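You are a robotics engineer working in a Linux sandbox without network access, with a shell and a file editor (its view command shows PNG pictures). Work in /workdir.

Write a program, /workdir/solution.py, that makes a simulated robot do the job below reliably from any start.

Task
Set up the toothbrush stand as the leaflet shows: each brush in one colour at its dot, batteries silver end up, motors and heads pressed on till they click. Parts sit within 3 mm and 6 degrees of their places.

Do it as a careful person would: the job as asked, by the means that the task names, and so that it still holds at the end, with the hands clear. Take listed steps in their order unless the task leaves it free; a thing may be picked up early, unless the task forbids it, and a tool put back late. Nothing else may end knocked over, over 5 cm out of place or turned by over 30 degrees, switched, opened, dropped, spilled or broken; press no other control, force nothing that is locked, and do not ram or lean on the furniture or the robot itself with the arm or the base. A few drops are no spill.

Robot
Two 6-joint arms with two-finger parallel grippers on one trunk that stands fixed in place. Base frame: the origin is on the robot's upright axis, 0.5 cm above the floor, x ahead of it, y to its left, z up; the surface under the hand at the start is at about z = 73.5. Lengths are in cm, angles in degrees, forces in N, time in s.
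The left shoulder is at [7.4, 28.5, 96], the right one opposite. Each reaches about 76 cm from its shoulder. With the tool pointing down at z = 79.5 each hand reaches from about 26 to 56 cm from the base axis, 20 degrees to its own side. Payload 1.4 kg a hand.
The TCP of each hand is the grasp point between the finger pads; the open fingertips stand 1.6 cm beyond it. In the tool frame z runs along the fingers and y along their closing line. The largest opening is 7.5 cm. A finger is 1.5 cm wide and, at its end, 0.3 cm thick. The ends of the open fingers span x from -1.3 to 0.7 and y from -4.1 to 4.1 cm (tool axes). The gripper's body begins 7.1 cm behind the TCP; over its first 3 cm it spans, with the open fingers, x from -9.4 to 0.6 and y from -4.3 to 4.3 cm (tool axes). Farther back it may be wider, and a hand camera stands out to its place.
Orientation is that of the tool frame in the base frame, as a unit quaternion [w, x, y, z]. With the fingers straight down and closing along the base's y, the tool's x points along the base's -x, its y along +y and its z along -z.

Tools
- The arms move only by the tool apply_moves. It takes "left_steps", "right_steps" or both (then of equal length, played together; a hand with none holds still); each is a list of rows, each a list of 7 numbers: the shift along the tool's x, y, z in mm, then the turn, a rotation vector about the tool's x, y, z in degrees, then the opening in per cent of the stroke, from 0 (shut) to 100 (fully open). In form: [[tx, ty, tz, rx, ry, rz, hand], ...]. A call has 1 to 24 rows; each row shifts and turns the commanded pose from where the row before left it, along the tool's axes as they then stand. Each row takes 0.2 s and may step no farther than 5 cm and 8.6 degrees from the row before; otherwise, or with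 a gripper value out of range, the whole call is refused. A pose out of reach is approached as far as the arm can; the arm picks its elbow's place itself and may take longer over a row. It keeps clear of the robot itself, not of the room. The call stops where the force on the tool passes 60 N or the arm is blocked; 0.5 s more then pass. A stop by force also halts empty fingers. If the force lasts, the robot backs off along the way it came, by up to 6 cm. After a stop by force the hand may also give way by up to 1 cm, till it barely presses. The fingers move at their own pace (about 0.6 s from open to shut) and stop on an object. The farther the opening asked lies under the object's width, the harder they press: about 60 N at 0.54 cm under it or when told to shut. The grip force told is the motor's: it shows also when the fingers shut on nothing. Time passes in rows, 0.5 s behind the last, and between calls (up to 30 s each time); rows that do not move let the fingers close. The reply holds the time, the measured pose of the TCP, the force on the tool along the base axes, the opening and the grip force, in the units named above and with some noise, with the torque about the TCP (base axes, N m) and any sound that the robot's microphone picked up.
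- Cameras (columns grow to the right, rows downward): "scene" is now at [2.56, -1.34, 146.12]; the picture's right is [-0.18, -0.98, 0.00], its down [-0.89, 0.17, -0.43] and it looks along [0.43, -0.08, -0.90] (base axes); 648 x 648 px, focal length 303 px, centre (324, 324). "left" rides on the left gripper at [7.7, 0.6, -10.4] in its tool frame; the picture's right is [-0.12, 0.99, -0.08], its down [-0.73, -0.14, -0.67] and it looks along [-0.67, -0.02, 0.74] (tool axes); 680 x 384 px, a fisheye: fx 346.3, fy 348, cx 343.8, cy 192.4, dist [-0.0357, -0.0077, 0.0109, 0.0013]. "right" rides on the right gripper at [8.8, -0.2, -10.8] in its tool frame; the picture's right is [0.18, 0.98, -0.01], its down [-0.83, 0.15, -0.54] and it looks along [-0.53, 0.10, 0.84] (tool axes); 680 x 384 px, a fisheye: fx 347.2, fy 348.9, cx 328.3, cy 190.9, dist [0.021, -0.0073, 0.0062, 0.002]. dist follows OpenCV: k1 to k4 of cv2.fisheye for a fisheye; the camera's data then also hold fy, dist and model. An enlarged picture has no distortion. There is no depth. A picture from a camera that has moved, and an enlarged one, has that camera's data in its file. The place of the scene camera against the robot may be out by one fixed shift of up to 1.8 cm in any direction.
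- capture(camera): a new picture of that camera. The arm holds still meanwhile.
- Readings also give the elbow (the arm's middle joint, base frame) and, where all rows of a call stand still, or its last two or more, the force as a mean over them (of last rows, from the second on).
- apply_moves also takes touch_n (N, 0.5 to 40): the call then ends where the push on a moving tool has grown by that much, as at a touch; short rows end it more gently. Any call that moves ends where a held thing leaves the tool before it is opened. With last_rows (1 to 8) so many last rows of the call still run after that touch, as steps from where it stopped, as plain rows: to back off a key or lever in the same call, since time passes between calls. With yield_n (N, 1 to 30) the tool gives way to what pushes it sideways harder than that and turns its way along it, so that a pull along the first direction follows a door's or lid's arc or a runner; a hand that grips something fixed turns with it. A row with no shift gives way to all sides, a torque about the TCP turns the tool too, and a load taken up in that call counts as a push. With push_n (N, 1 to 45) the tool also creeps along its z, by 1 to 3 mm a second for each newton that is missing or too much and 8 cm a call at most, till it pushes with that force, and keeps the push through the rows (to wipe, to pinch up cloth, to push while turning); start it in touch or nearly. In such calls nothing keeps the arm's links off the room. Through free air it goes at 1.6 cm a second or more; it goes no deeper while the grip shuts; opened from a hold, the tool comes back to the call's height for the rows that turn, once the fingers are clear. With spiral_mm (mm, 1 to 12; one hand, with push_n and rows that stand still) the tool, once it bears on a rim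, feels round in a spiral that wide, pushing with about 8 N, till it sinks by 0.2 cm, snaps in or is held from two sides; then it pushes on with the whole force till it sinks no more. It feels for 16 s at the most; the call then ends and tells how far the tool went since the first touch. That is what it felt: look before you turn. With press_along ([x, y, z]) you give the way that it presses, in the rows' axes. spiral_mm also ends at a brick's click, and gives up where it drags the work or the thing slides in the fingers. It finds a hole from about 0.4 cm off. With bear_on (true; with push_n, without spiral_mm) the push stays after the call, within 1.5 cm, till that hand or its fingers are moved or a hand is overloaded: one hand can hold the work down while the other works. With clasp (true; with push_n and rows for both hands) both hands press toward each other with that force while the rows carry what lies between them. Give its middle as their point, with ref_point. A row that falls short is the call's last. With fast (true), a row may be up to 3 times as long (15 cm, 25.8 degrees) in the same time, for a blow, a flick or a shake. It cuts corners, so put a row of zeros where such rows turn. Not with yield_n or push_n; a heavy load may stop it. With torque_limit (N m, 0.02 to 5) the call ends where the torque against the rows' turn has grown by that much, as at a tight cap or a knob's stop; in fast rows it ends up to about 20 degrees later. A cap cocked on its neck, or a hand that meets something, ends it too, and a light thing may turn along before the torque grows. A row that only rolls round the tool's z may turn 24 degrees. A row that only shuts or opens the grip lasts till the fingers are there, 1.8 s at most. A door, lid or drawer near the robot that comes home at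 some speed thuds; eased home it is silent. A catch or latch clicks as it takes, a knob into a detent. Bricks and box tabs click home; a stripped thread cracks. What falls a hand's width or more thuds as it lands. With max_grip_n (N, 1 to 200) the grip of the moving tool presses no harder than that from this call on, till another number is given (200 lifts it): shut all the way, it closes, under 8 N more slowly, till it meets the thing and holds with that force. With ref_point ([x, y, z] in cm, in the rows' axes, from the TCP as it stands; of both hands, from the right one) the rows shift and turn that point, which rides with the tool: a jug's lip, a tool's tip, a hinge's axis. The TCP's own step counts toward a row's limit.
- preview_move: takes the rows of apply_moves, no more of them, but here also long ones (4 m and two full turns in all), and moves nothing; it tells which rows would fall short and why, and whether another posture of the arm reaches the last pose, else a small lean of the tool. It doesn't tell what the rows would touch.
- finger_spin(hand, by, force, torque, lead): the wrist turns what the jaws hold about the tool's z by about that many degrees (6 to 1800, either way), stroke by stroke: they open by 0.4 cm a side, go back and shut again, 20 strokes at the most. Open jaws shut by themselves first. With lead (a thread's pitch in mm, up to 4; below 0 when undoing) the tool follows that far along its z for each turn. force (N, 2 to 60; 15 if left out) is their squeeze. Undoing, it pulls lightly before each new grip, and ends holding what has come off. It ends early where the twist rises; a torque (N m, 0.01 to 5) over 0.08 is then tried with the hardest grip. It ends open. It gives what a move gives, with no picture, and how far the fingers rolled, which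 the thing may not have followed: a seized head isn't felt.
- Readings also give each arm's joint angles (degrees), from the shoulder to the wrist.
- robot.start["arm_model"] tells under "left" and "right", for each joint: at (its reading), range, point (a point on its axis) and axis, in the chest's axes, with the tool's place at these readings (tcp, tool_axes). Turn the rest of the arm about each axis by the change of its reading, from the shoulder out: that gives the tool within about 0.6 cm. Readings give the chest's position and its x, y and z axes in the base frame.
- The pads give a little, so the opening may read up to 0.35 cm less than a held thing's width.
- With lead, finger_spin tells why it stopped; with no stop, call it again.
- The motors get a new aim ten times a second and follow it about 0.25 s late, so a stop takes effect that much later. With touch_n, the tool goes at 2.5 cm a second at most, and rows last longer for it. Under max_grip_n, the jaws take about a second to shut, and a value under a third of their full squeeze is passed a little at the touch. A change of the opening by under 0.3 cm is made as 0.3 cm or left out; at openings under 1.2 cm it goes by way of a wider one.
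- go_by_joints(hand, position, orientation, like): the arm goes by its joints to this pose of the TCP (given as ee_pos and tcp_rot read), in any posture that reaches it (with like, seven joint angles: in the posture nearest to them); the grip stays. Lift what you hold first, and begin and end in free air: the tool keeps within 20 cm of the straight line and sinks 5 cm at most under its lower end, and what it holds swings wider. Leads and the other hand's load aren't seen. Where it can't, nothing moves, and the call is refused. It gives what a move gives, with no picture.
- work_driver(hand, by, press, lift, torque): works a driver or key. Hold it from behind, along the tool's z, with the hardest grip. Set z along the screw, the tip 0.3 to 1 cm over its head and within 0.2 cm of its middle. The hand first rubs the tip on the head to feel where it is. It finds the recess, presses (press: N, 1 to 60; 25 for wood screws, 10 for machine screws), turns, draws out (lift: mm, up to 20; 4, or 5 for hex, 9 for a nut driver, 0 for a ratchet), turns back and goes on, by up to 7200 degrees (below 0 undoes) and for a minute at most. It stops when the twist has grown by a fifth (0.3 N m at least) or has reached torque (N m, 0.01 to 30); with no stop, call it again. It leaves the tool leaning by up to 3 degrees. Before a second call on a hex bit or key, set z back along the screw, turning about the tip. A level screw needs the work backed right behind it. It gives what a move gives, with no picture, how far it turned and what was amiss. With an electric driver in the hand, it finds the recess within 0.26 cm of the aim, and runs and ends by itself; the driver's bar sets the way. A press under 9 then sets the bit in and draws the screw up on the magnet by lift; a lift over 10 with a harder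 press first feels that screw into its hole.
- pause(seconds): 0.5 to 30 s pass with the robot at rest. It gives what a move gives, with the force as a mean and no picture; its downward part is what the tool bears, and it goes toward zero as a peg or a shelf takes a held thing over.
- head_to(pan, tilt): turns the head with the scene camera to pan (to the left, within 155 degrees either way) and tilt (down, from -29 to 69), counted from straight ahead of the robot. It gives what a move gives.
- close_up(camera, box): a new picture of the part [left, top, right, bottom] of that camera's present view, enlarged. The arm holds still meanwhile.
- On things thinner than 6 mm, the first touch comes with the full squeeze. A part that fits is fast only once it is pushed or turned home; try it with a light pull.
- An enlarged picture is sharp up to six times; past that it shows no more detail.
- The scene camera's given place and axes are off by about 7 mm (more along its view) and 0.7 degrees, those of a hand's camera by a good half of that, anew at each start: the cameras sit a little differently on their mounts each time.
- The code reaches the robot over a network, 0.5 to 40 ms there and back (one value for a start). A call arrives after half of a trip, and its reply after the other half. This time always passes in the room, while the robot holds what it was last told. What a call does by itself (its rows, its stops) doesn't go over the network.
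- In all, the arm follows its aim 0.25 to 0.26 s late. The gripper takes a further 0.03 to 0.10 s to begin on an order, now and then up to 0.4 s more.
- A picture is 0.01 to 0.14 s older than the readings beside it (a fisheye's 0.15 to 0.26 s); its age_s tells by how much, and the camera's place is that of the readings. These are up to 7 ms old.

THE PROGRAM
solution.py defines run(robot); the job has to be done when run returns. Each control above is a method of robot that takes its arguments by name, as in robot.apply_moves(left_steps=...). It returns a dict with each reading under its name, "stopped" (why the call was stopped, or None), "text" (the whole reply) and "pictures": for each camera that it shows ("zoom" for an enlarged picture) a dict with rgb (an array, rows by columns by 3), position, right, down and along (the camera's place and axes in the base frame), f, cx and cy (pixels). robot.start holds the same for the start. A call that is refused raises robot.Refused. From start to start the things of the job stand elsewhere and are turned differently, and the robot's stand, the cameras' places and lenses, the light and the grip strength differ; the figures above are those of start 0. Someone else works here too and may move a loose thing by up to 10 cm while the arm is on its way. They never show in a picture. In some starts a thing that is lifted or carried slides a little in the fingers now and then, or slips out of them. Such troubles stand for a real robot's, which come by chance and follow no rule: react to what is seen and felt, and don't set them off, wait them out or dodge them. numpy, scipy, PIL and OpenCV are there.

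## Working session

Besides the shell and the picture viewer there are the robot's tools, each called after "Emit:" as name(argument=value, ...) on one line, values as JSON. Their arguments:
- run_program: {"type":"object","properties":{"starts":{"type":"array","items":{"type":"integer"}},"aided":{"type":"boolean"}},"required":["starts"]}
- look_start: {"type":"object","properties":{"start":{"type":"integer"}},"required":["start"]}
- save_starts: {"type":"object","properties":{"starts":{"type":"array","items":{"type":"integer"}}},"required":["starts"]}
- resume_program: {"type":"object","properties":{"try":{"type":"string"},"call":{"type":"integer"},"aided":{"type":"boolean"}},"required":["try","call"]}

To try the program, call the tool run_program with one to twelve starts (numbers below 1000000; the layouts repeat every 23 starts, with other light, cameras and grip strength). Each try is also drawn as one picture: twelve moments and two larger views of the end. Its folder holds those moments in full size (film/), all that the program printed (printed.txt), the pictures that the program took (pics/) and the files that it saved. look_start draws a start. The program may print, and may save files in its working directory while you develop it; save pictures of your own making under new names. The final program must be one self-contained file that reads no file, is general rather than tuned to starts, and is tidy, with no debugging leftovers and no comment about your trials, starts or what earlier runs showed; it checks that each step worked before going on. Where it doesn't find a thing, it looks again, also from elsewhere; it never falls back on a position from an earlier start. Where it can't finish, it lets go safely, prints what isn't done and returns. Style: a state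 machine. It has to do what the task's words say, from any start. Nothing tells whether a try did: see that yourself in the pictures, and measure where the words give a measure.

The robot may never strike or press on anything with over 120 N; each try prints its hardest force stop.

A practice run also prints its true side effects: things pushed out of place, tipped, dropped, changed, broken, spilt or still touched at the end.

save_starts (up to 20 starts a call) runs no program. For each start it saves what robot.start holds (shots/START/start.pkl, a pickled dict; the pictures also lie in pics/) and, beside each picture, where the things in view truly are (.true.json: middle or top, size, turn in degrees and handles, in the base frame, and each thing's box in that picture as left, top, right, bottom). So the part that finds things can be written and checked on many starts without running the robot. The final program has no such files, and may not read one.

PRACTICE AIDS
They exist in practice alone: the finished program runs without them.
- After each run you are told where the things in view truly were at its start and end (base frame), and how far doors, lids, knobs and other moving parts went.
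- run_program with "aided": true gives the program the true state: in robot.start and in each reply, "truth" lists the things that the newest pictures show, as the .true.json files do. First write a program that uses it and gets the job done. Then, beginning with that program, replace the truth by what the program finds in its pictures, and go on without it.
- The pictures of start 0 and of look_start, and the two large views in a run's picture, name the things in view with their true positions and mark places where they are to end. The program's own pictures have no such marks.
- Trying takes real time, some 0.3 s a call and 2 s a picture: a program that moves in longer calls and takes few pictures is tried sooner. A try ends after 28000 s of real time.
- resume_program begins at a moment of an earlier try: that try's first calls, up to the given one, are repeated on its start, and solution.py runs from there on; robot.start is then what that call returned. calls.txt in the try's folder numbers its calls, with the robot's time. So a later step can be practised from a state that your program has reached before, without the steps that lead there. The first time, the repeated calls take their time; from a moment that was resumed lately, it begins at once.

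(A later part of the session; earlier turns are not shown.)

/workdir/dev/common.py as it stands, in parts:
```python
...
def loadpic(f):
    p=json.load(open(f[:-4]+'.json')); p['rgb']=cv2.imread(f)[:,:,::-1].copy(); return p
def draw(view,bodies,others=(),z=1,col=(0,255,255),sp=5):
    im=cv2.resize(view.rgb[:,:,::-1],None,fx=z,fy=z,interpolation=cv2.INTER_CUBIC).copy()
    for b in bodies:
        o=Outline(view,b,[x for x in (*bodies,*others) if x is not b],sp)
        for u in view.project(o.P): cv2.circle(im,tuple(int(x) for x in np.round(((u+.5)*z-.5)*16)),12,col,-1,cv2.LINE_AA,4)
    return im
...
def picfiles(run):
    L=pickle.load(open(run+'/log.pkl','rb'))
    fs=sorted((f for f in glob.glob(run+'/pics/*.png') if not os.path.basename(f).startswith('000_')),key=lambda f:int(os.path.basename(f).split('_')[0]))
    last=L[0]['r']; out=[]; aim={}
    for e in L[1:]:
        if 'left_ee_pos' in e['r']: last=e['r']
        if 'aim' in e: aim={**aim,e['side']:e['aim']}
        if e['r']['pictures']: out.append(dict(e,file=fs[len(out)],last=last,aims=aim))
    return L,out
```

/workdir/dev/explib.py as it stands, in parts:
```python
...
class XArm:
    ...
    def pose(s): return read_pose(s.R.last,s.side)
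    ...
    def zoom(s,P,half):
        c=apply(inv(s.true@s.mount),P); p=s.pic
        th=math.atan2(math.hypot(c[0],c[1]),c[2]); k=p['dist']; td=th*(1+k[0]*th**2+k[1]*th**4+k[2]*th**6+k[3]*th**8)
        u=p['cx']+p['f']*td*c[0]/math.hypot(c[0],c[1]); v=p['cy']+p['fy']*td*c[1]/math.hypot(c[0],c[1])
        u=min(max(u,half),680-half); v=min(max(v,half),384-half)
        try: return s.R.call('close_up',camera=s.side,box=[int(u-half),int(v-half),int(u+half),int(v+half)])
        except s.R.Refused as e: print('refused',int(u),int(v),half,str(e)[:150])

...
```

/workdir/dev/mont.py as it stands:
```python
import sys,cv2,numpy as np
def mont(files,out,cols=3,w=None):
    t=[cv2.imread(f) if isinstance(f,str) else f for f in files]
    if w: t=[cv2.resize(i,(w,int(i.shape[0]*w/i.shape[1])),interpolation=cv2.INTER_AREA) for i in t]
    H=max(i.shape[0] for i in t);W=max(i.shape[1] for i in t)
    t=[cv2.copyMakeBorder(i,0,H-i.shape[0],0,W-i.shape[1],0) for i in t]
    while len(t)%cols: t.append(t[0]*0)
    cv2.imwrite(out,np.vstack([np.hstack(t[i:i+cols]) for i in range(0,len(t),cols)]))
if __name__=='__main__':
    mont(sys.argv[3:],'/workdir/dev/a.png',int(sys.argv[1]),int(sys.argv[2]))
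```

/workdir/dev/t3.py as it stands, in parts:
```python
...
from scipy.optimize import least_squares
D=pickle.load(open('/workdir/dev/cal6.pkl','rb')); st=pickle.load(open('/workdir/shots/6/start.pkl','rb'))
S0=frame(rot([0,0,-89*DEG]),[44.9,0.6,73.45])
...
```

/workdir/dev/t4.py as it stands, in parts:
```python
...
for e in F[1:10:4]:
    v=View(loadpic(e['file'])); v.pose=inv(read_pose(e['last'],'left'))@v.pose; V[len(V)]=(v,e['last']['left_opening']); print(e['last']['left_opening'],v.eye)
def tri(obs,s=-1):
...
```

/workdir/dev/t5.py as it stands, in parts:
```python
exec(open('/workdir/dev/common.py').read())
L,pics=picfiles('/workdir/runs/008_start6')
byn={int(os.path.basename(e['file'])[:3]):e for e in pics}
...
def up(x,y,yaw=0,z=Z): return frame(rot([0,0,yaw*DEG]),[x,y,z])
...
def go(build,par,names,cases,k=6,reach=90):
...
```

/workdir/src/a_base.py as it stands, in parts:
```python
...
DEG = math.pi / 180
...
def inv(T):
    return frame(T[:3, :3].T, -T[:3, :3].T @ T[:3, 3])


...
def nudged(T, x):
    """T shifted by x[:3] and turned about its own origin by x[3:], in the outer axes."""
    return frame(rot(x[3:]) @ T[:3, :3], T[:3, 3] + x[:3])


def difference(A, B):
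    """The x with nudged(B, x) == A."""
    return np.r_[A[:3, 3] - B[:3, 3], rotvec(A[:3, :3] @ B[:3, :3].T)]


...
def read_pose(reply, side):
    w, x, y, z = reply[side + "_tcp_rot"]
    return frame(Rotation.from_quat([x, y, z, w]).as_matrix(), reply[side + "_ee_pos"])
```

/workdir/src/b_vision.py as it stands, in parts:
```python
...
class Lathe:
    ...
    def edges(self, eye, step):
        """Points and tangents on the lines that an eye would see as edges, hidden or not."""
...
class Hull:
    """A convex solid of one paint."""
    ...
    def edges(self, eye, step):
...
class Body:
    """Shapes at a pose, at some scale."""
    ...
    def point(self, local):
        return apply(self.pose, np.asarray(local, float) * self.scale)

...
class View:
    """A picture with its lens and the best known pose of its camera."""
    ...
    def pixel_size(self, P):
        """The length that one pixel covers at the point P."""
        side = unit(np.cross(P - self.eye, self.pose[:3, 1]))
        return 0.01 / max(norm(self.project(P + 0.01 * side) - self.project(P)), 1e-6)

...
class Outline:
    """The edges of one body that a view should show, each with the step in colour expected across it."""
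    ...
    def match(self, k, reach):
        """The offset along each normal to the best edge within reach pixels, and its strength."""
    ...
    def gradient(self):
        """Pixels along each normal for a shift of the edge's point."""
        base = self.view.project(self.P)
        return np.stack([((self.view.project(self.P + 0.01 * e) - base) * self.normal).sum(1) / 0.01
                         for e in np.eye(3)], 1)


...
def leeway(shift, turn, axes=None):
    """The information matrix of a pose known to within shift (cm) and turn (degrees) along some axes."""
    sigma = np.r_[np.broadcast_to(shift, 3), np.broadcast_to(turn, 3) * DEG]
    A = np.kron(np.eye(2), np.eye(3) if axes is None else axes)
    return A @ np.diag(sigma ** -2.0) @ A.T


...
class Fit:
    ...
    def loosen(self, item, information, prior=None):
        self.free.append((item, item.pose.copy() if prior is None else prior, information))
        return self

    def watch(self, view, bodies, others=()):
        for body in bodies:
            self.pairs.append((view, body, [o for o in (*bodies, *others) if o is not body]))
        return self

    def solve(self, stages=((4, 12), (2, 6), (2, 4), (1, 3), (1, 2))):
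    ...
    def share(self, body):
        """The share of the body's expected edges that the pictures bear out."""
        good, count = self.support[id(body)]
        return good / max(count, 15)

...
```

View /workdir/dev/a.png

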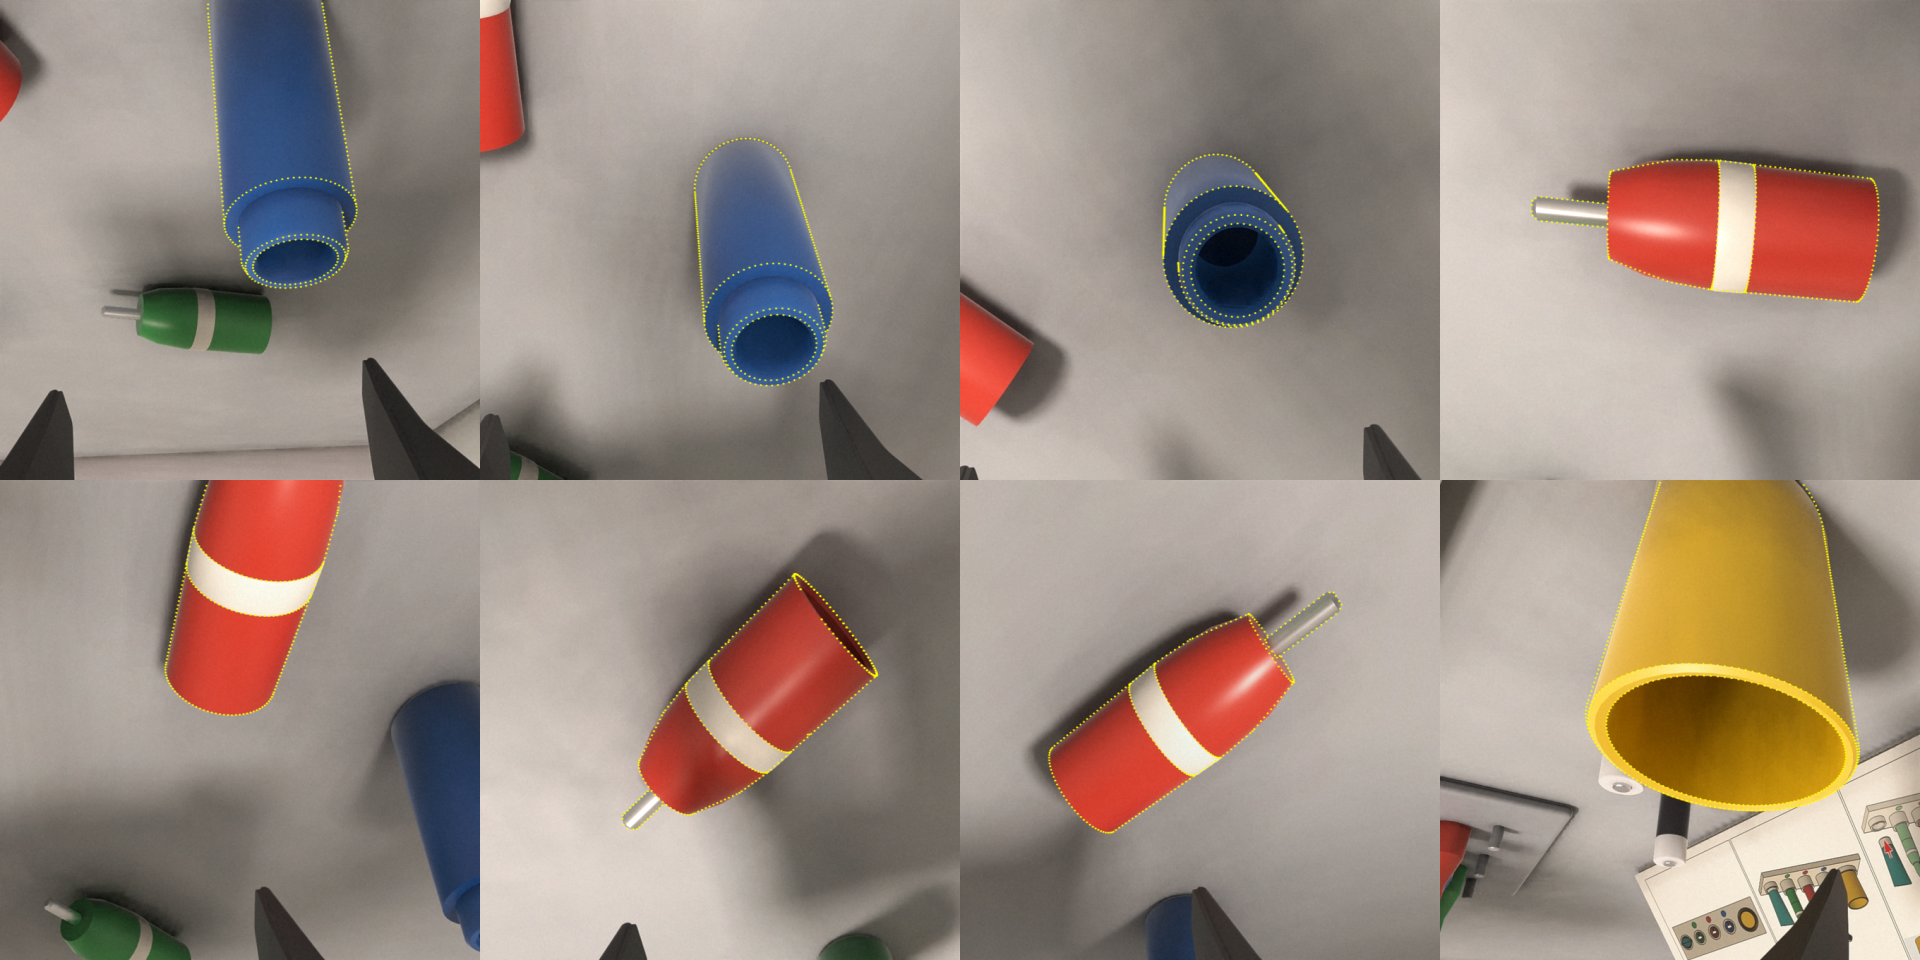

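```bash
cd /workdir && cat > dev/t6.py <<'EOF'
__name__='x'
exec(open('/workdir/dev/t5.py').read())
ims=go(battery,dict(h1=3.6,h2=4.9,rn=.26),['h1','h2','rn'],[(130,up(33.7,-37.1)),(135,up(33.7,-37.1)),(139,up(61.2,-15.6)),(106,up(56.5,-9.5))],4,60)
par=dict(hc=5.68,r1=.72,h1=1.8,r2=.38,h2=3.4,r3=.34,y0=-.45,y1=.15,y2=.95,rd=.68,rb=.6)
ims+=go(head,par,['r1','h1','r2','h2','r3','y0','y1','y2','rd','rb'],[(n,up(54.5,-26.1,-99,74.28)) for n in(139,144,153,158)],4,60)
mont(ims,'/workdir/dev/a.png',4,480)
EOF
python3 dev/t6.py
```

```text
130 0.63 0.76 [-0.31 -0.07  0.18] [-1.75 -0.27 -0.  ]
135 0.50 0.51 [ 0.1  -0.11 -0.51] [-4.14 -1.69 -0.  ]
139 0.76 0.85 [ 0.12 -0.03 -0.09] [-1.77 -0.2   0.  ]
106 0.73 0.79 [-0.04  0.19  0.11] [ 1.08 -0.21 -0.  ]
4 med res 0.51 h1=3.601(0.004) h2=4.907(0.003) rn=0.268(0.001)
4 med res 0.49 h1=3.605(0.004) h2=4.905(0.003) rn=0.267(0.001)
4 med res 0.44 h1=3.606(0.005) h2=4.901(0.004) rn=0.265(0.002)
4 med res 0.40 h1=3.607(0.005) h2=4.898(0.004) rn=0.265(0.002)
4 med res 0.36 h1=3.606(0.005) h2=4.895(0.004) rn=0.264(0.002)
139 0.51 0.60 [ 0.14 -0.12 -0.16] [-2.89 -0.4  -0.1 ]
144 0.41 0.57 [ 0.13 -0.04 -0.32] [-3.96 -0.9  -2.48]
153 0.71 0.78 [ 0.12 -0.08 -0.17] [ 0.24  0.09 -0.36]
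158 0.65 0.78 [ 0.15 -0.05 -0.18] [-1.8   0.09  0.05]
4 med res 0.34 r1=0.692(0.005) h1=1.835(0.027) r2=0.347(0.004) h2=3.354(0.029) r3=0.318(0.007) y0=-0.304(0.006) y1=0.277(0.006) y2=0.958(0.007) rd=0.636(0.003) rb=0.565(0.003)
4 med res 0.32 r1=0.693(0.005) h1=1.834(0.028) r2=0.348(0.004) h2=3.357(0.029) r3=0.317(0.007) y0=-0.303(0.006) y1=0.278(0.006) y2=0.954(0.007) rd=0.636(0.003) rb=0.567(0.003)
4 med res 0.28 r1=0.694(0.005) h1=1.831(0.028) r2=0.348(0.004) h2=3.369(0.030) r3=0.316(0.007) y0=-0.301(0.006) y1=0.279(0.007) y2=0.955(0.008) rd=0.637(0.004) rb=0.571(0.003)
4 med res 0.27 r1=0.695(0.005) h1=1.826(0.029) r2=0.348(0.004) h2=3.375(0.031) r3=0.315(0.007) y0=-0.297(0.007) y1=0.283(0.007) y2=0.960(0.008) rd=0.638(0.004) rb=0.573(0.003)
4 med res 0.21 r1=0.697(0.005) h1=1.822(0.030) r2=0.349(0.005) h2=3.377(0.032) r3=0.315(0.007) y0=-0.295(0.007) y1=0.289(0.007) y2=0.969(0.008) rd=0.640(0.004) rb=0.576(0.003)
```

View /workdir/dev/a.png

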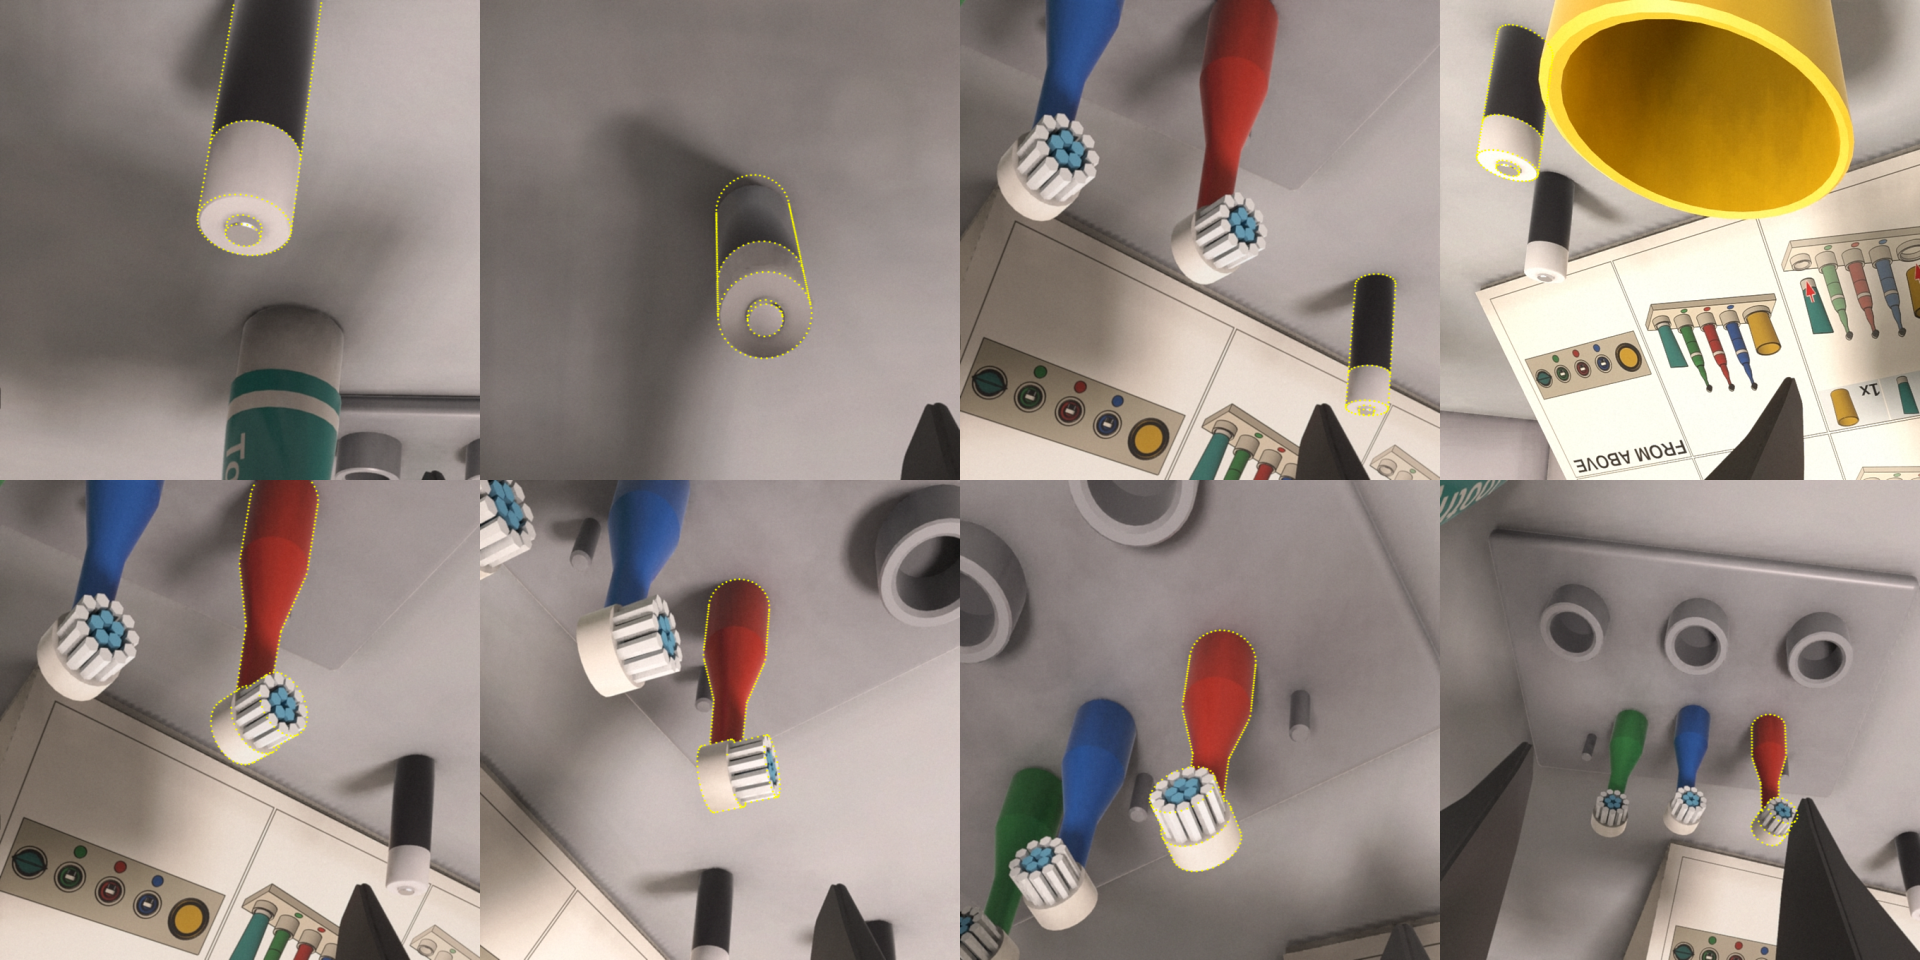

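```bash
cd /workdir
P=runs/008_start6/pics; python3 dev/mont.py 3 620 $P/004_zoom.png $P/014_zoom.png $P/018_zoom.png $P/030_zoom.png $P/044_zoom.png $P/046_zoom.png
```

```text
(no output)
```

View /workdir/dev/a.png

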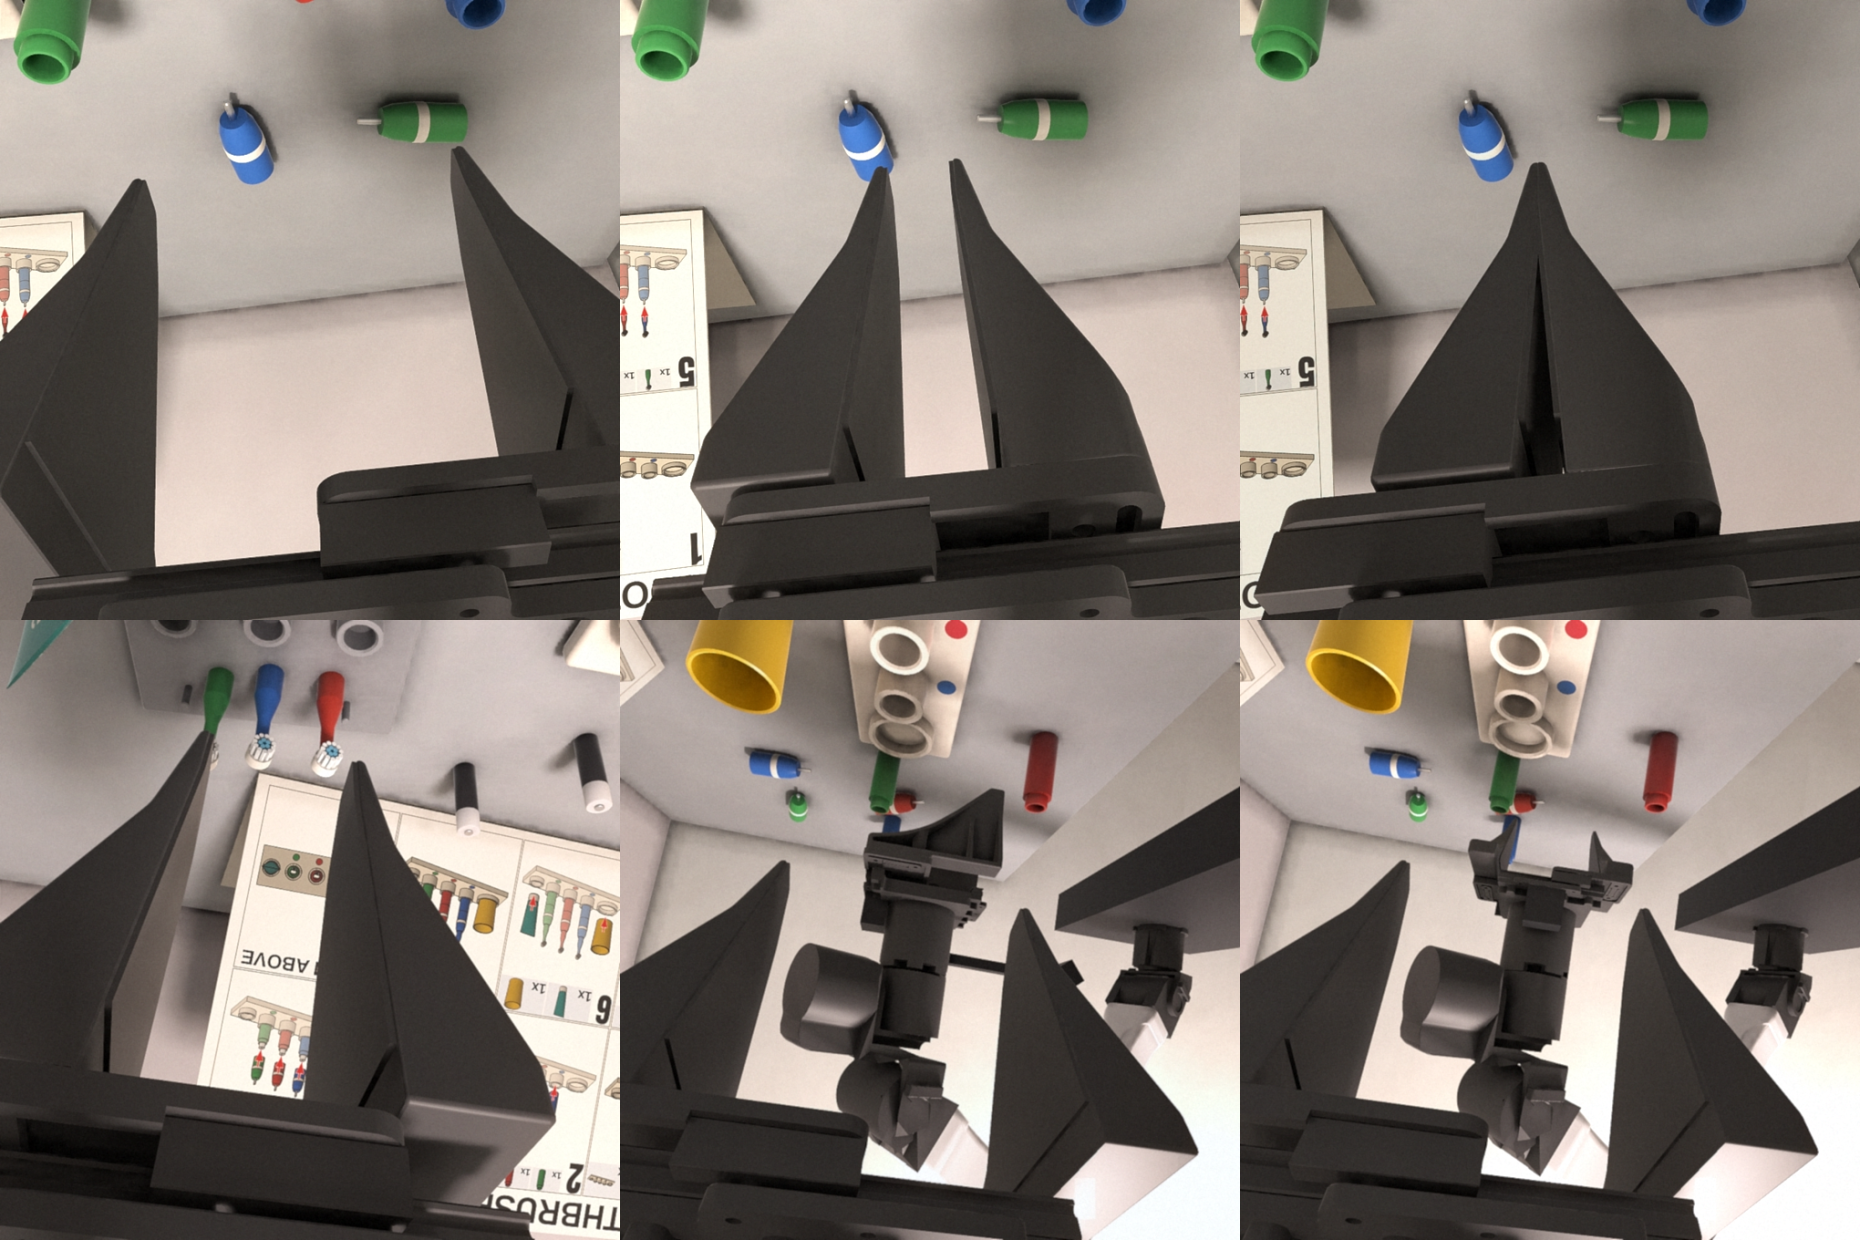

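```bash
cd /workdir && cat > dev/t7.py <<'EOF'
exec(open('/workdir/dev/common.py').read())
import copy
L,pics=picfiles('/workdir/runs/008_start6')
def finger_pts(p):
    s0=[(p['xf'],0,1.6),(p['xf'],p['t0'],1.6),(p['xb'],p['tb0'],1.6),(p['xb'],p['t0'],1.6)]
    s1=[(p['xk'],0,p['zk']),(p['xk'],p['tk'],p['zk']),(p['xb1'],p['tb1'],p['zk']),(p['xb1'],p['tk']*.6,p['zk'])]
    s2=[(p['x2'],0.3,-5.4),(p['x2'],p['t2'],-5.4),(-6.5,p['tb2'],-3.6),(-6.5,1.2,-3.6),(-6.5,.3,-5.4)]
    return [s0+s1,s1+s2]
cache={}
def build(p,op):
    out=[]
    for s in(1,-1):
        for i,pts in enumerate(finger_pts(p)):
            P=np.array([(x,s*(op/2+t),z) for x,t,z in pts]); key=(s,i,op)
            if key not in cache or np.abs(cache[key].pts-P).max()>1e-4: cache[key]=Hull(P,'robot')
            h=copy.copy(cache[key]); h.pts=P; out.append(h)
    return out
block=[Hull([(x,y,z) for x in(-9.5,1.5) for y in(-9,9) for z in(-5.2,-7)]+[(-9.5,y,-3.2) for y in(-9,9)],'robot')]
par=dict(xf=.35,t0=.15,xb=-.6,tb0=0,xk=.45,zk=-.6,tk=.66,xb1=-2.4,tb1=0,x2=.75,t2=2.15,tb2=0.)
items=[]
def add(pic,reply,h,k):
    v=View(pic); T=read_pose(reply,h); op=reply[h+'_opening']; v.pose=inv(T)@v.pose; C0=v.pose.copy()
    b=Body(build(par,op),np.eye(4)); o=[Body(block,np.eye(4))]
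    F=Fit().loosen(v,leeway(.4,.4)).watch(v,[b],o).solve(((3*k,14*k),(2*k,8*k),(2,6),(2,4),(1,3),(1,2)))
    items.append(dict(v=v,b=b,o=o,op=op,C0=C0,h=h,share=F.share(b)))
for e in pics:
    if e.get('what')=='fingers' and e['name']=='close_up': add(loadpic(e['file']),e['last'],e['k']['camera'],2)
for d in sorted(glob.glob('shots/*')):
    st=pickle.load(open(d+'/start.pkl','rb'))
    for h in('left','right'): add(st['pictures'][h],st,h,1)
names=['xf','t0','xb','xk','zk','tk','xb1','tb1','x2','t2','tb2']
for it in range(10):
    H=np.eye(len(names))*25.; g=np.zeros(len(names)); keep=[]; res=[]
    for d in items:
        v,b=d['v'],d['b']; b.shapes=build(par,d['op']); o=Outline(v,b,d['o'],3.,1.3)
        step=3*v.pixel_size(b.point(b.shapes[0].middle)); off,pw=o.match(1,3); G=o.gradient(); P0=b.edges(v.eye,step)[0]
        try: A=np.array([((Body(build({**par,n:par[n]+1e-6},d['op']),np.eye(4)).edges(v.eye,step)[0]-P0)[o.index]*G).sum(1)/1e-6 for n in names]).T
        except ValueError: continue
        J=-np.c_[G,np.cross(o.P-v.eye,G)]; w=pw/(1+(off/1.0)**2)**1.5; info=leeway(.4,.4); pull=info@difference(d['C0'],v.pose)
        Hi=np.linalg.inv((J.T*w)@J+info); C=(A.T*w)@J
        H+=(A.T*w)@A-C@Hi@C.T; g+=(A.T*w)@off-C@Hi@((J.T*w)@off+pull); keep.append((v,Hi,J,w,off,A,pull)); res.append(off[pw>.3])
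    x=np.linalg.solve(H,g)
    for n,a in zip(names,x): par[n]+=a
    for v,Hi,J,w,off,A,pull in keep: v.pose=nudged(v.pose,Hi@((J.T*w)@(off-A@x)+pull))
sd=np.sqrt(np.diag(np.linalg.inv(H)))
print(len(keep),np.median(np.abs(np.concatenate(res))),' '.join('%s=%.2f(%.2f)'%(n,par[n],s) for n,s in zip(names,sd)))
D=np.array([difference(d['v'].pose,d['C0'])/[1,1,1,DEG,DEG,DEG] for d in items])
print(D[:10],[d['op'] for d in items[:10]]); print(D[10:].mean(0),D[10:].std(0),np.abs(D[10:]).max(0))
mont([draw(d['v'],[d['b']],d['o']) for d in [items[i] for i in(0,2,7,4,11,20)]],'dev/a.png',3,620)
EOF
python3 dev/t7.py
```

```text
70 0.23400604724884033 xf=0.40(0.04) t0=0.31(0.00) xb=-0.77(0.04) xk=0.17(0.04) zk=-0.60(0.01) tk=0.84(0.01) xb1=-2.61(0.04) tb1=0.02(0.00) x2=0.03(0.05) t2=2.98(0.02) tb2=0.52(0.02)
[[ 0.31  0.26 -0.43  0.44 -0.12  0.27]
 [ 0.39  0.26 -0.32  0.44 -0.4   0.32]
 [ 0.57  0.3  -0.28  0.55 -0.84  0.49]
 [ 0.3   0.3   0.09  0.66 -0.56  0.73]
 [ 1.    0.44 -0.72  0.49 -0.1   1.05]
 [-0.31 -0.32  0.33  0.05  0.28 -0.01]
 [-0.22 -0.39  0.45 -0.22 -0.17 -0.14]
 [-0.04 -0.44  0.46 -0.21 -0.61 -0.11]
 [-0.   -0.4   0.58 -0.17 -0.81  0.04]
 [ 0.83 -0.54 -0.36 -0.13 -0.32 -0.16]] [7.49, 5.28, 3.01, 1.5, 0.0, 7.49, 5.28, 3.01, 1.5, 0.0]
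[-0.18 -0.03  0.07 -0.09 -0.05  0.02] [0.34 0.28 0.41 0.38 0.22 0.17] [1.02 0.66 0.86 1.06 0.47 0.4 ]
```

View /workdir/dev/a.png

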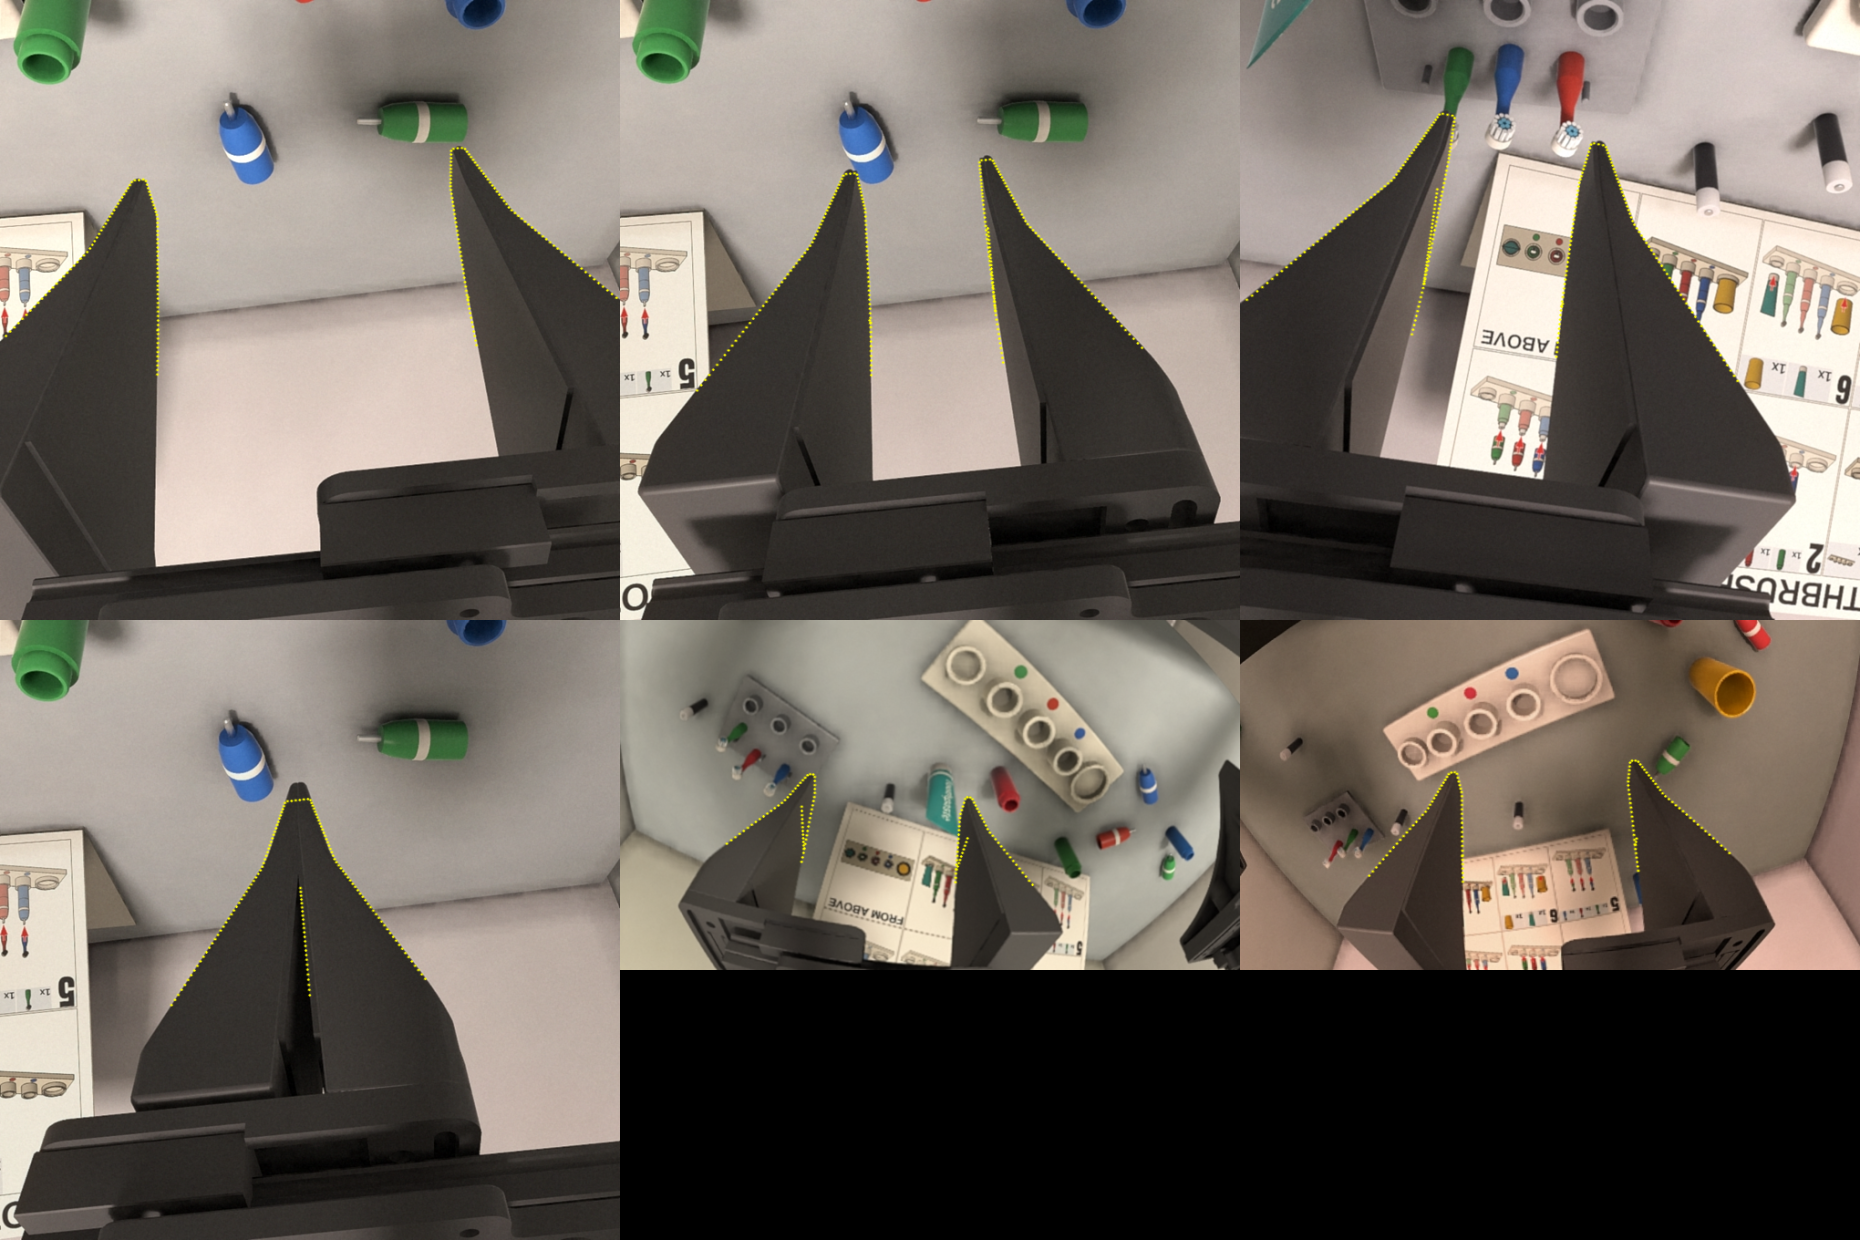

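```bash
cd /workdir && python3 - <<'EOF'
s=open('dev/t7.py').read()
s=s.replace("P=np.array([(x,s*(op/2+t),z) for x,t,z in pts])","P=np.array([(x,s*(op/2+t+p['dt']),z) for x,t,z in pts])")
s=s.replace("par=dict(xf=.35,t0=.15,xb=-.6,tb0=0,xk=.45,zk=-.6,tk=.66,xb1=-2.4,tb1=0,x2=.75,t2=2.15,tb2=0.)","par=dict(dt=-.05,xf=.4,t0=.28,xb=-.77,tb0=0,xk=.2,zk=-.6,tk=.84,xb1=-2.6,tb1=0.02,x2=.03,t2=2.95,tb2=0.5)")
s=s.replace("names=['xf',","names=['dt','xf',")
i=s.index("for it in range(10):"); j=s.index("sd=np.sqrt")
s=s[:i]+'''groups=[items[0:4],items[5:9]]+[[d] for d in items[10:]]
for G_ in groups[:2]:
    x=difference(G_[0]['v'].pose,G_[0]['C0'])
    for d in G_: d['v'].pose=nudged(d['C0'],x)
for it in range(14):
    H=np.eye(len(names))*25.; g=np.zeros(len(names)); keep=[]; res=[]
    for G_ in groups:
      AA,JJ,ww,oo=[],[],[],[]
      for d in G_:
        v,b=d['v'],d['b']; b.shapes=build(par,d['op']); o=Outline(v,b,d['o'],3.,1.3); rr=6 if it<5 else 3
        step=3*v.pixel_size(b.point(b.shapes[0].middle)); off,pw=o.match(1,rr); G=o.gradient(); P0=b.edges(v.eye,step)[0]
        try: A=np.array([((Body(build({**par,n:par[n]+1e-6},d['op']),np.eye(4)).edges(v.eye,step)[0]-P0)[o.index]*G).sum(1)/1e-6 for n in names]).T
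        except ValueError: continue
        AA.append(A); JJ.append(-np.c_[G,np.cross(o.P-v.eye,G)]); ww.append(pw/(1+(off/(rr/3))**2)**1.5); oo.append(off); res.append(off[pw>.3])
      if not AA: continue
      A,J,w,off=np.vstack(AA),np.vstack(JJ),np.concatenate(ww),np.concatenate(oo)
      info=leeway(.3,.3); pull=info@difference(d['C0'],v.pose)
      Hi=np.linalg.inv((J.T*w)@J+info); C=(A.T*w)@J
      H+=(A.T*w)@A-C@Hi@C.T; g+=(A.T*w)@off-C@Hi@((J.T*w)@off+pull); keep.append((G_,Hi,J,w,off,A,pull))
    x=np.linalg.solve(H,g)
    for n,a in zip(names,x): par[n]+=a
    for G_,Hi,J,w,off,A,pull in keep:
        for d in G_: d['v'].pose=nudged(d['v'].pose,Hi@((J.T*w)@(off-A@x)+pull))
for a,b in((0,4),(5,9)):
    items[b]['v'].pose=nudged(items[b]['C0'],difference(items[a]['v'].pose,items[a]['C0'])); items[b]['b'].shapes=build(par,0.)
'''+s[j:]
open('dev/t7.py','w').write(s)
EOF
python3 dev/t7.py
```

```text
62 0.23246193677186966 dt=-0.01(0.00) xf=0.53(0.03) t0=0.29(0.00) xb=-0.70(0.04) xk=0.50(0.03) zk=-0.92(0.01) tk=0.74(0.00) xb1=-2.45(0.04) tb1=-0.03(0.00) x2=0.65(0.04) t2=2.44(0.01) tb2=0.54(0.02)
[[ 0.34 -0.08 -0.39 -0.27  0.23 -0.66]
 [ 0.34 -0.08 -0.39 -0.27  0.23 -0.66]
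 [ 0.34 -0.08 -0.39 -0.27  0.23 -0.66]
 [ 0.34 -0.08 -0.39 -0.27  0.23 -0.66]
 [ 0.34 -0.08 -0.39 -0.27  0.23 -0.66]
 [-0.23 -0.46  0.48 -0.04  0.18 -0.72]
 [-0.23 -0.46  0.48 -0.04  0.18 -0.72]
 [-0.23 -0.46  0.48 -0.04  0.18 -0.72]
 [-0.23 -0.46  0.48 -0.04  0.18 -0.72]
 [-0.23 -0.46  0.48 -0.04  0.18 -0.72]] [7.49, 5.28, 3.01, 1.5, 0.0, 7.49, 5.28, 3.01, 1.5, 0.0]
[-0.07 -0.03  0.1  -0.09 -0.06  0.03] [0.31 0.26 0.41 0.23 0.19 0.15] [0.92 0.63 0.92 0.69 0.4  0.4 ]
```

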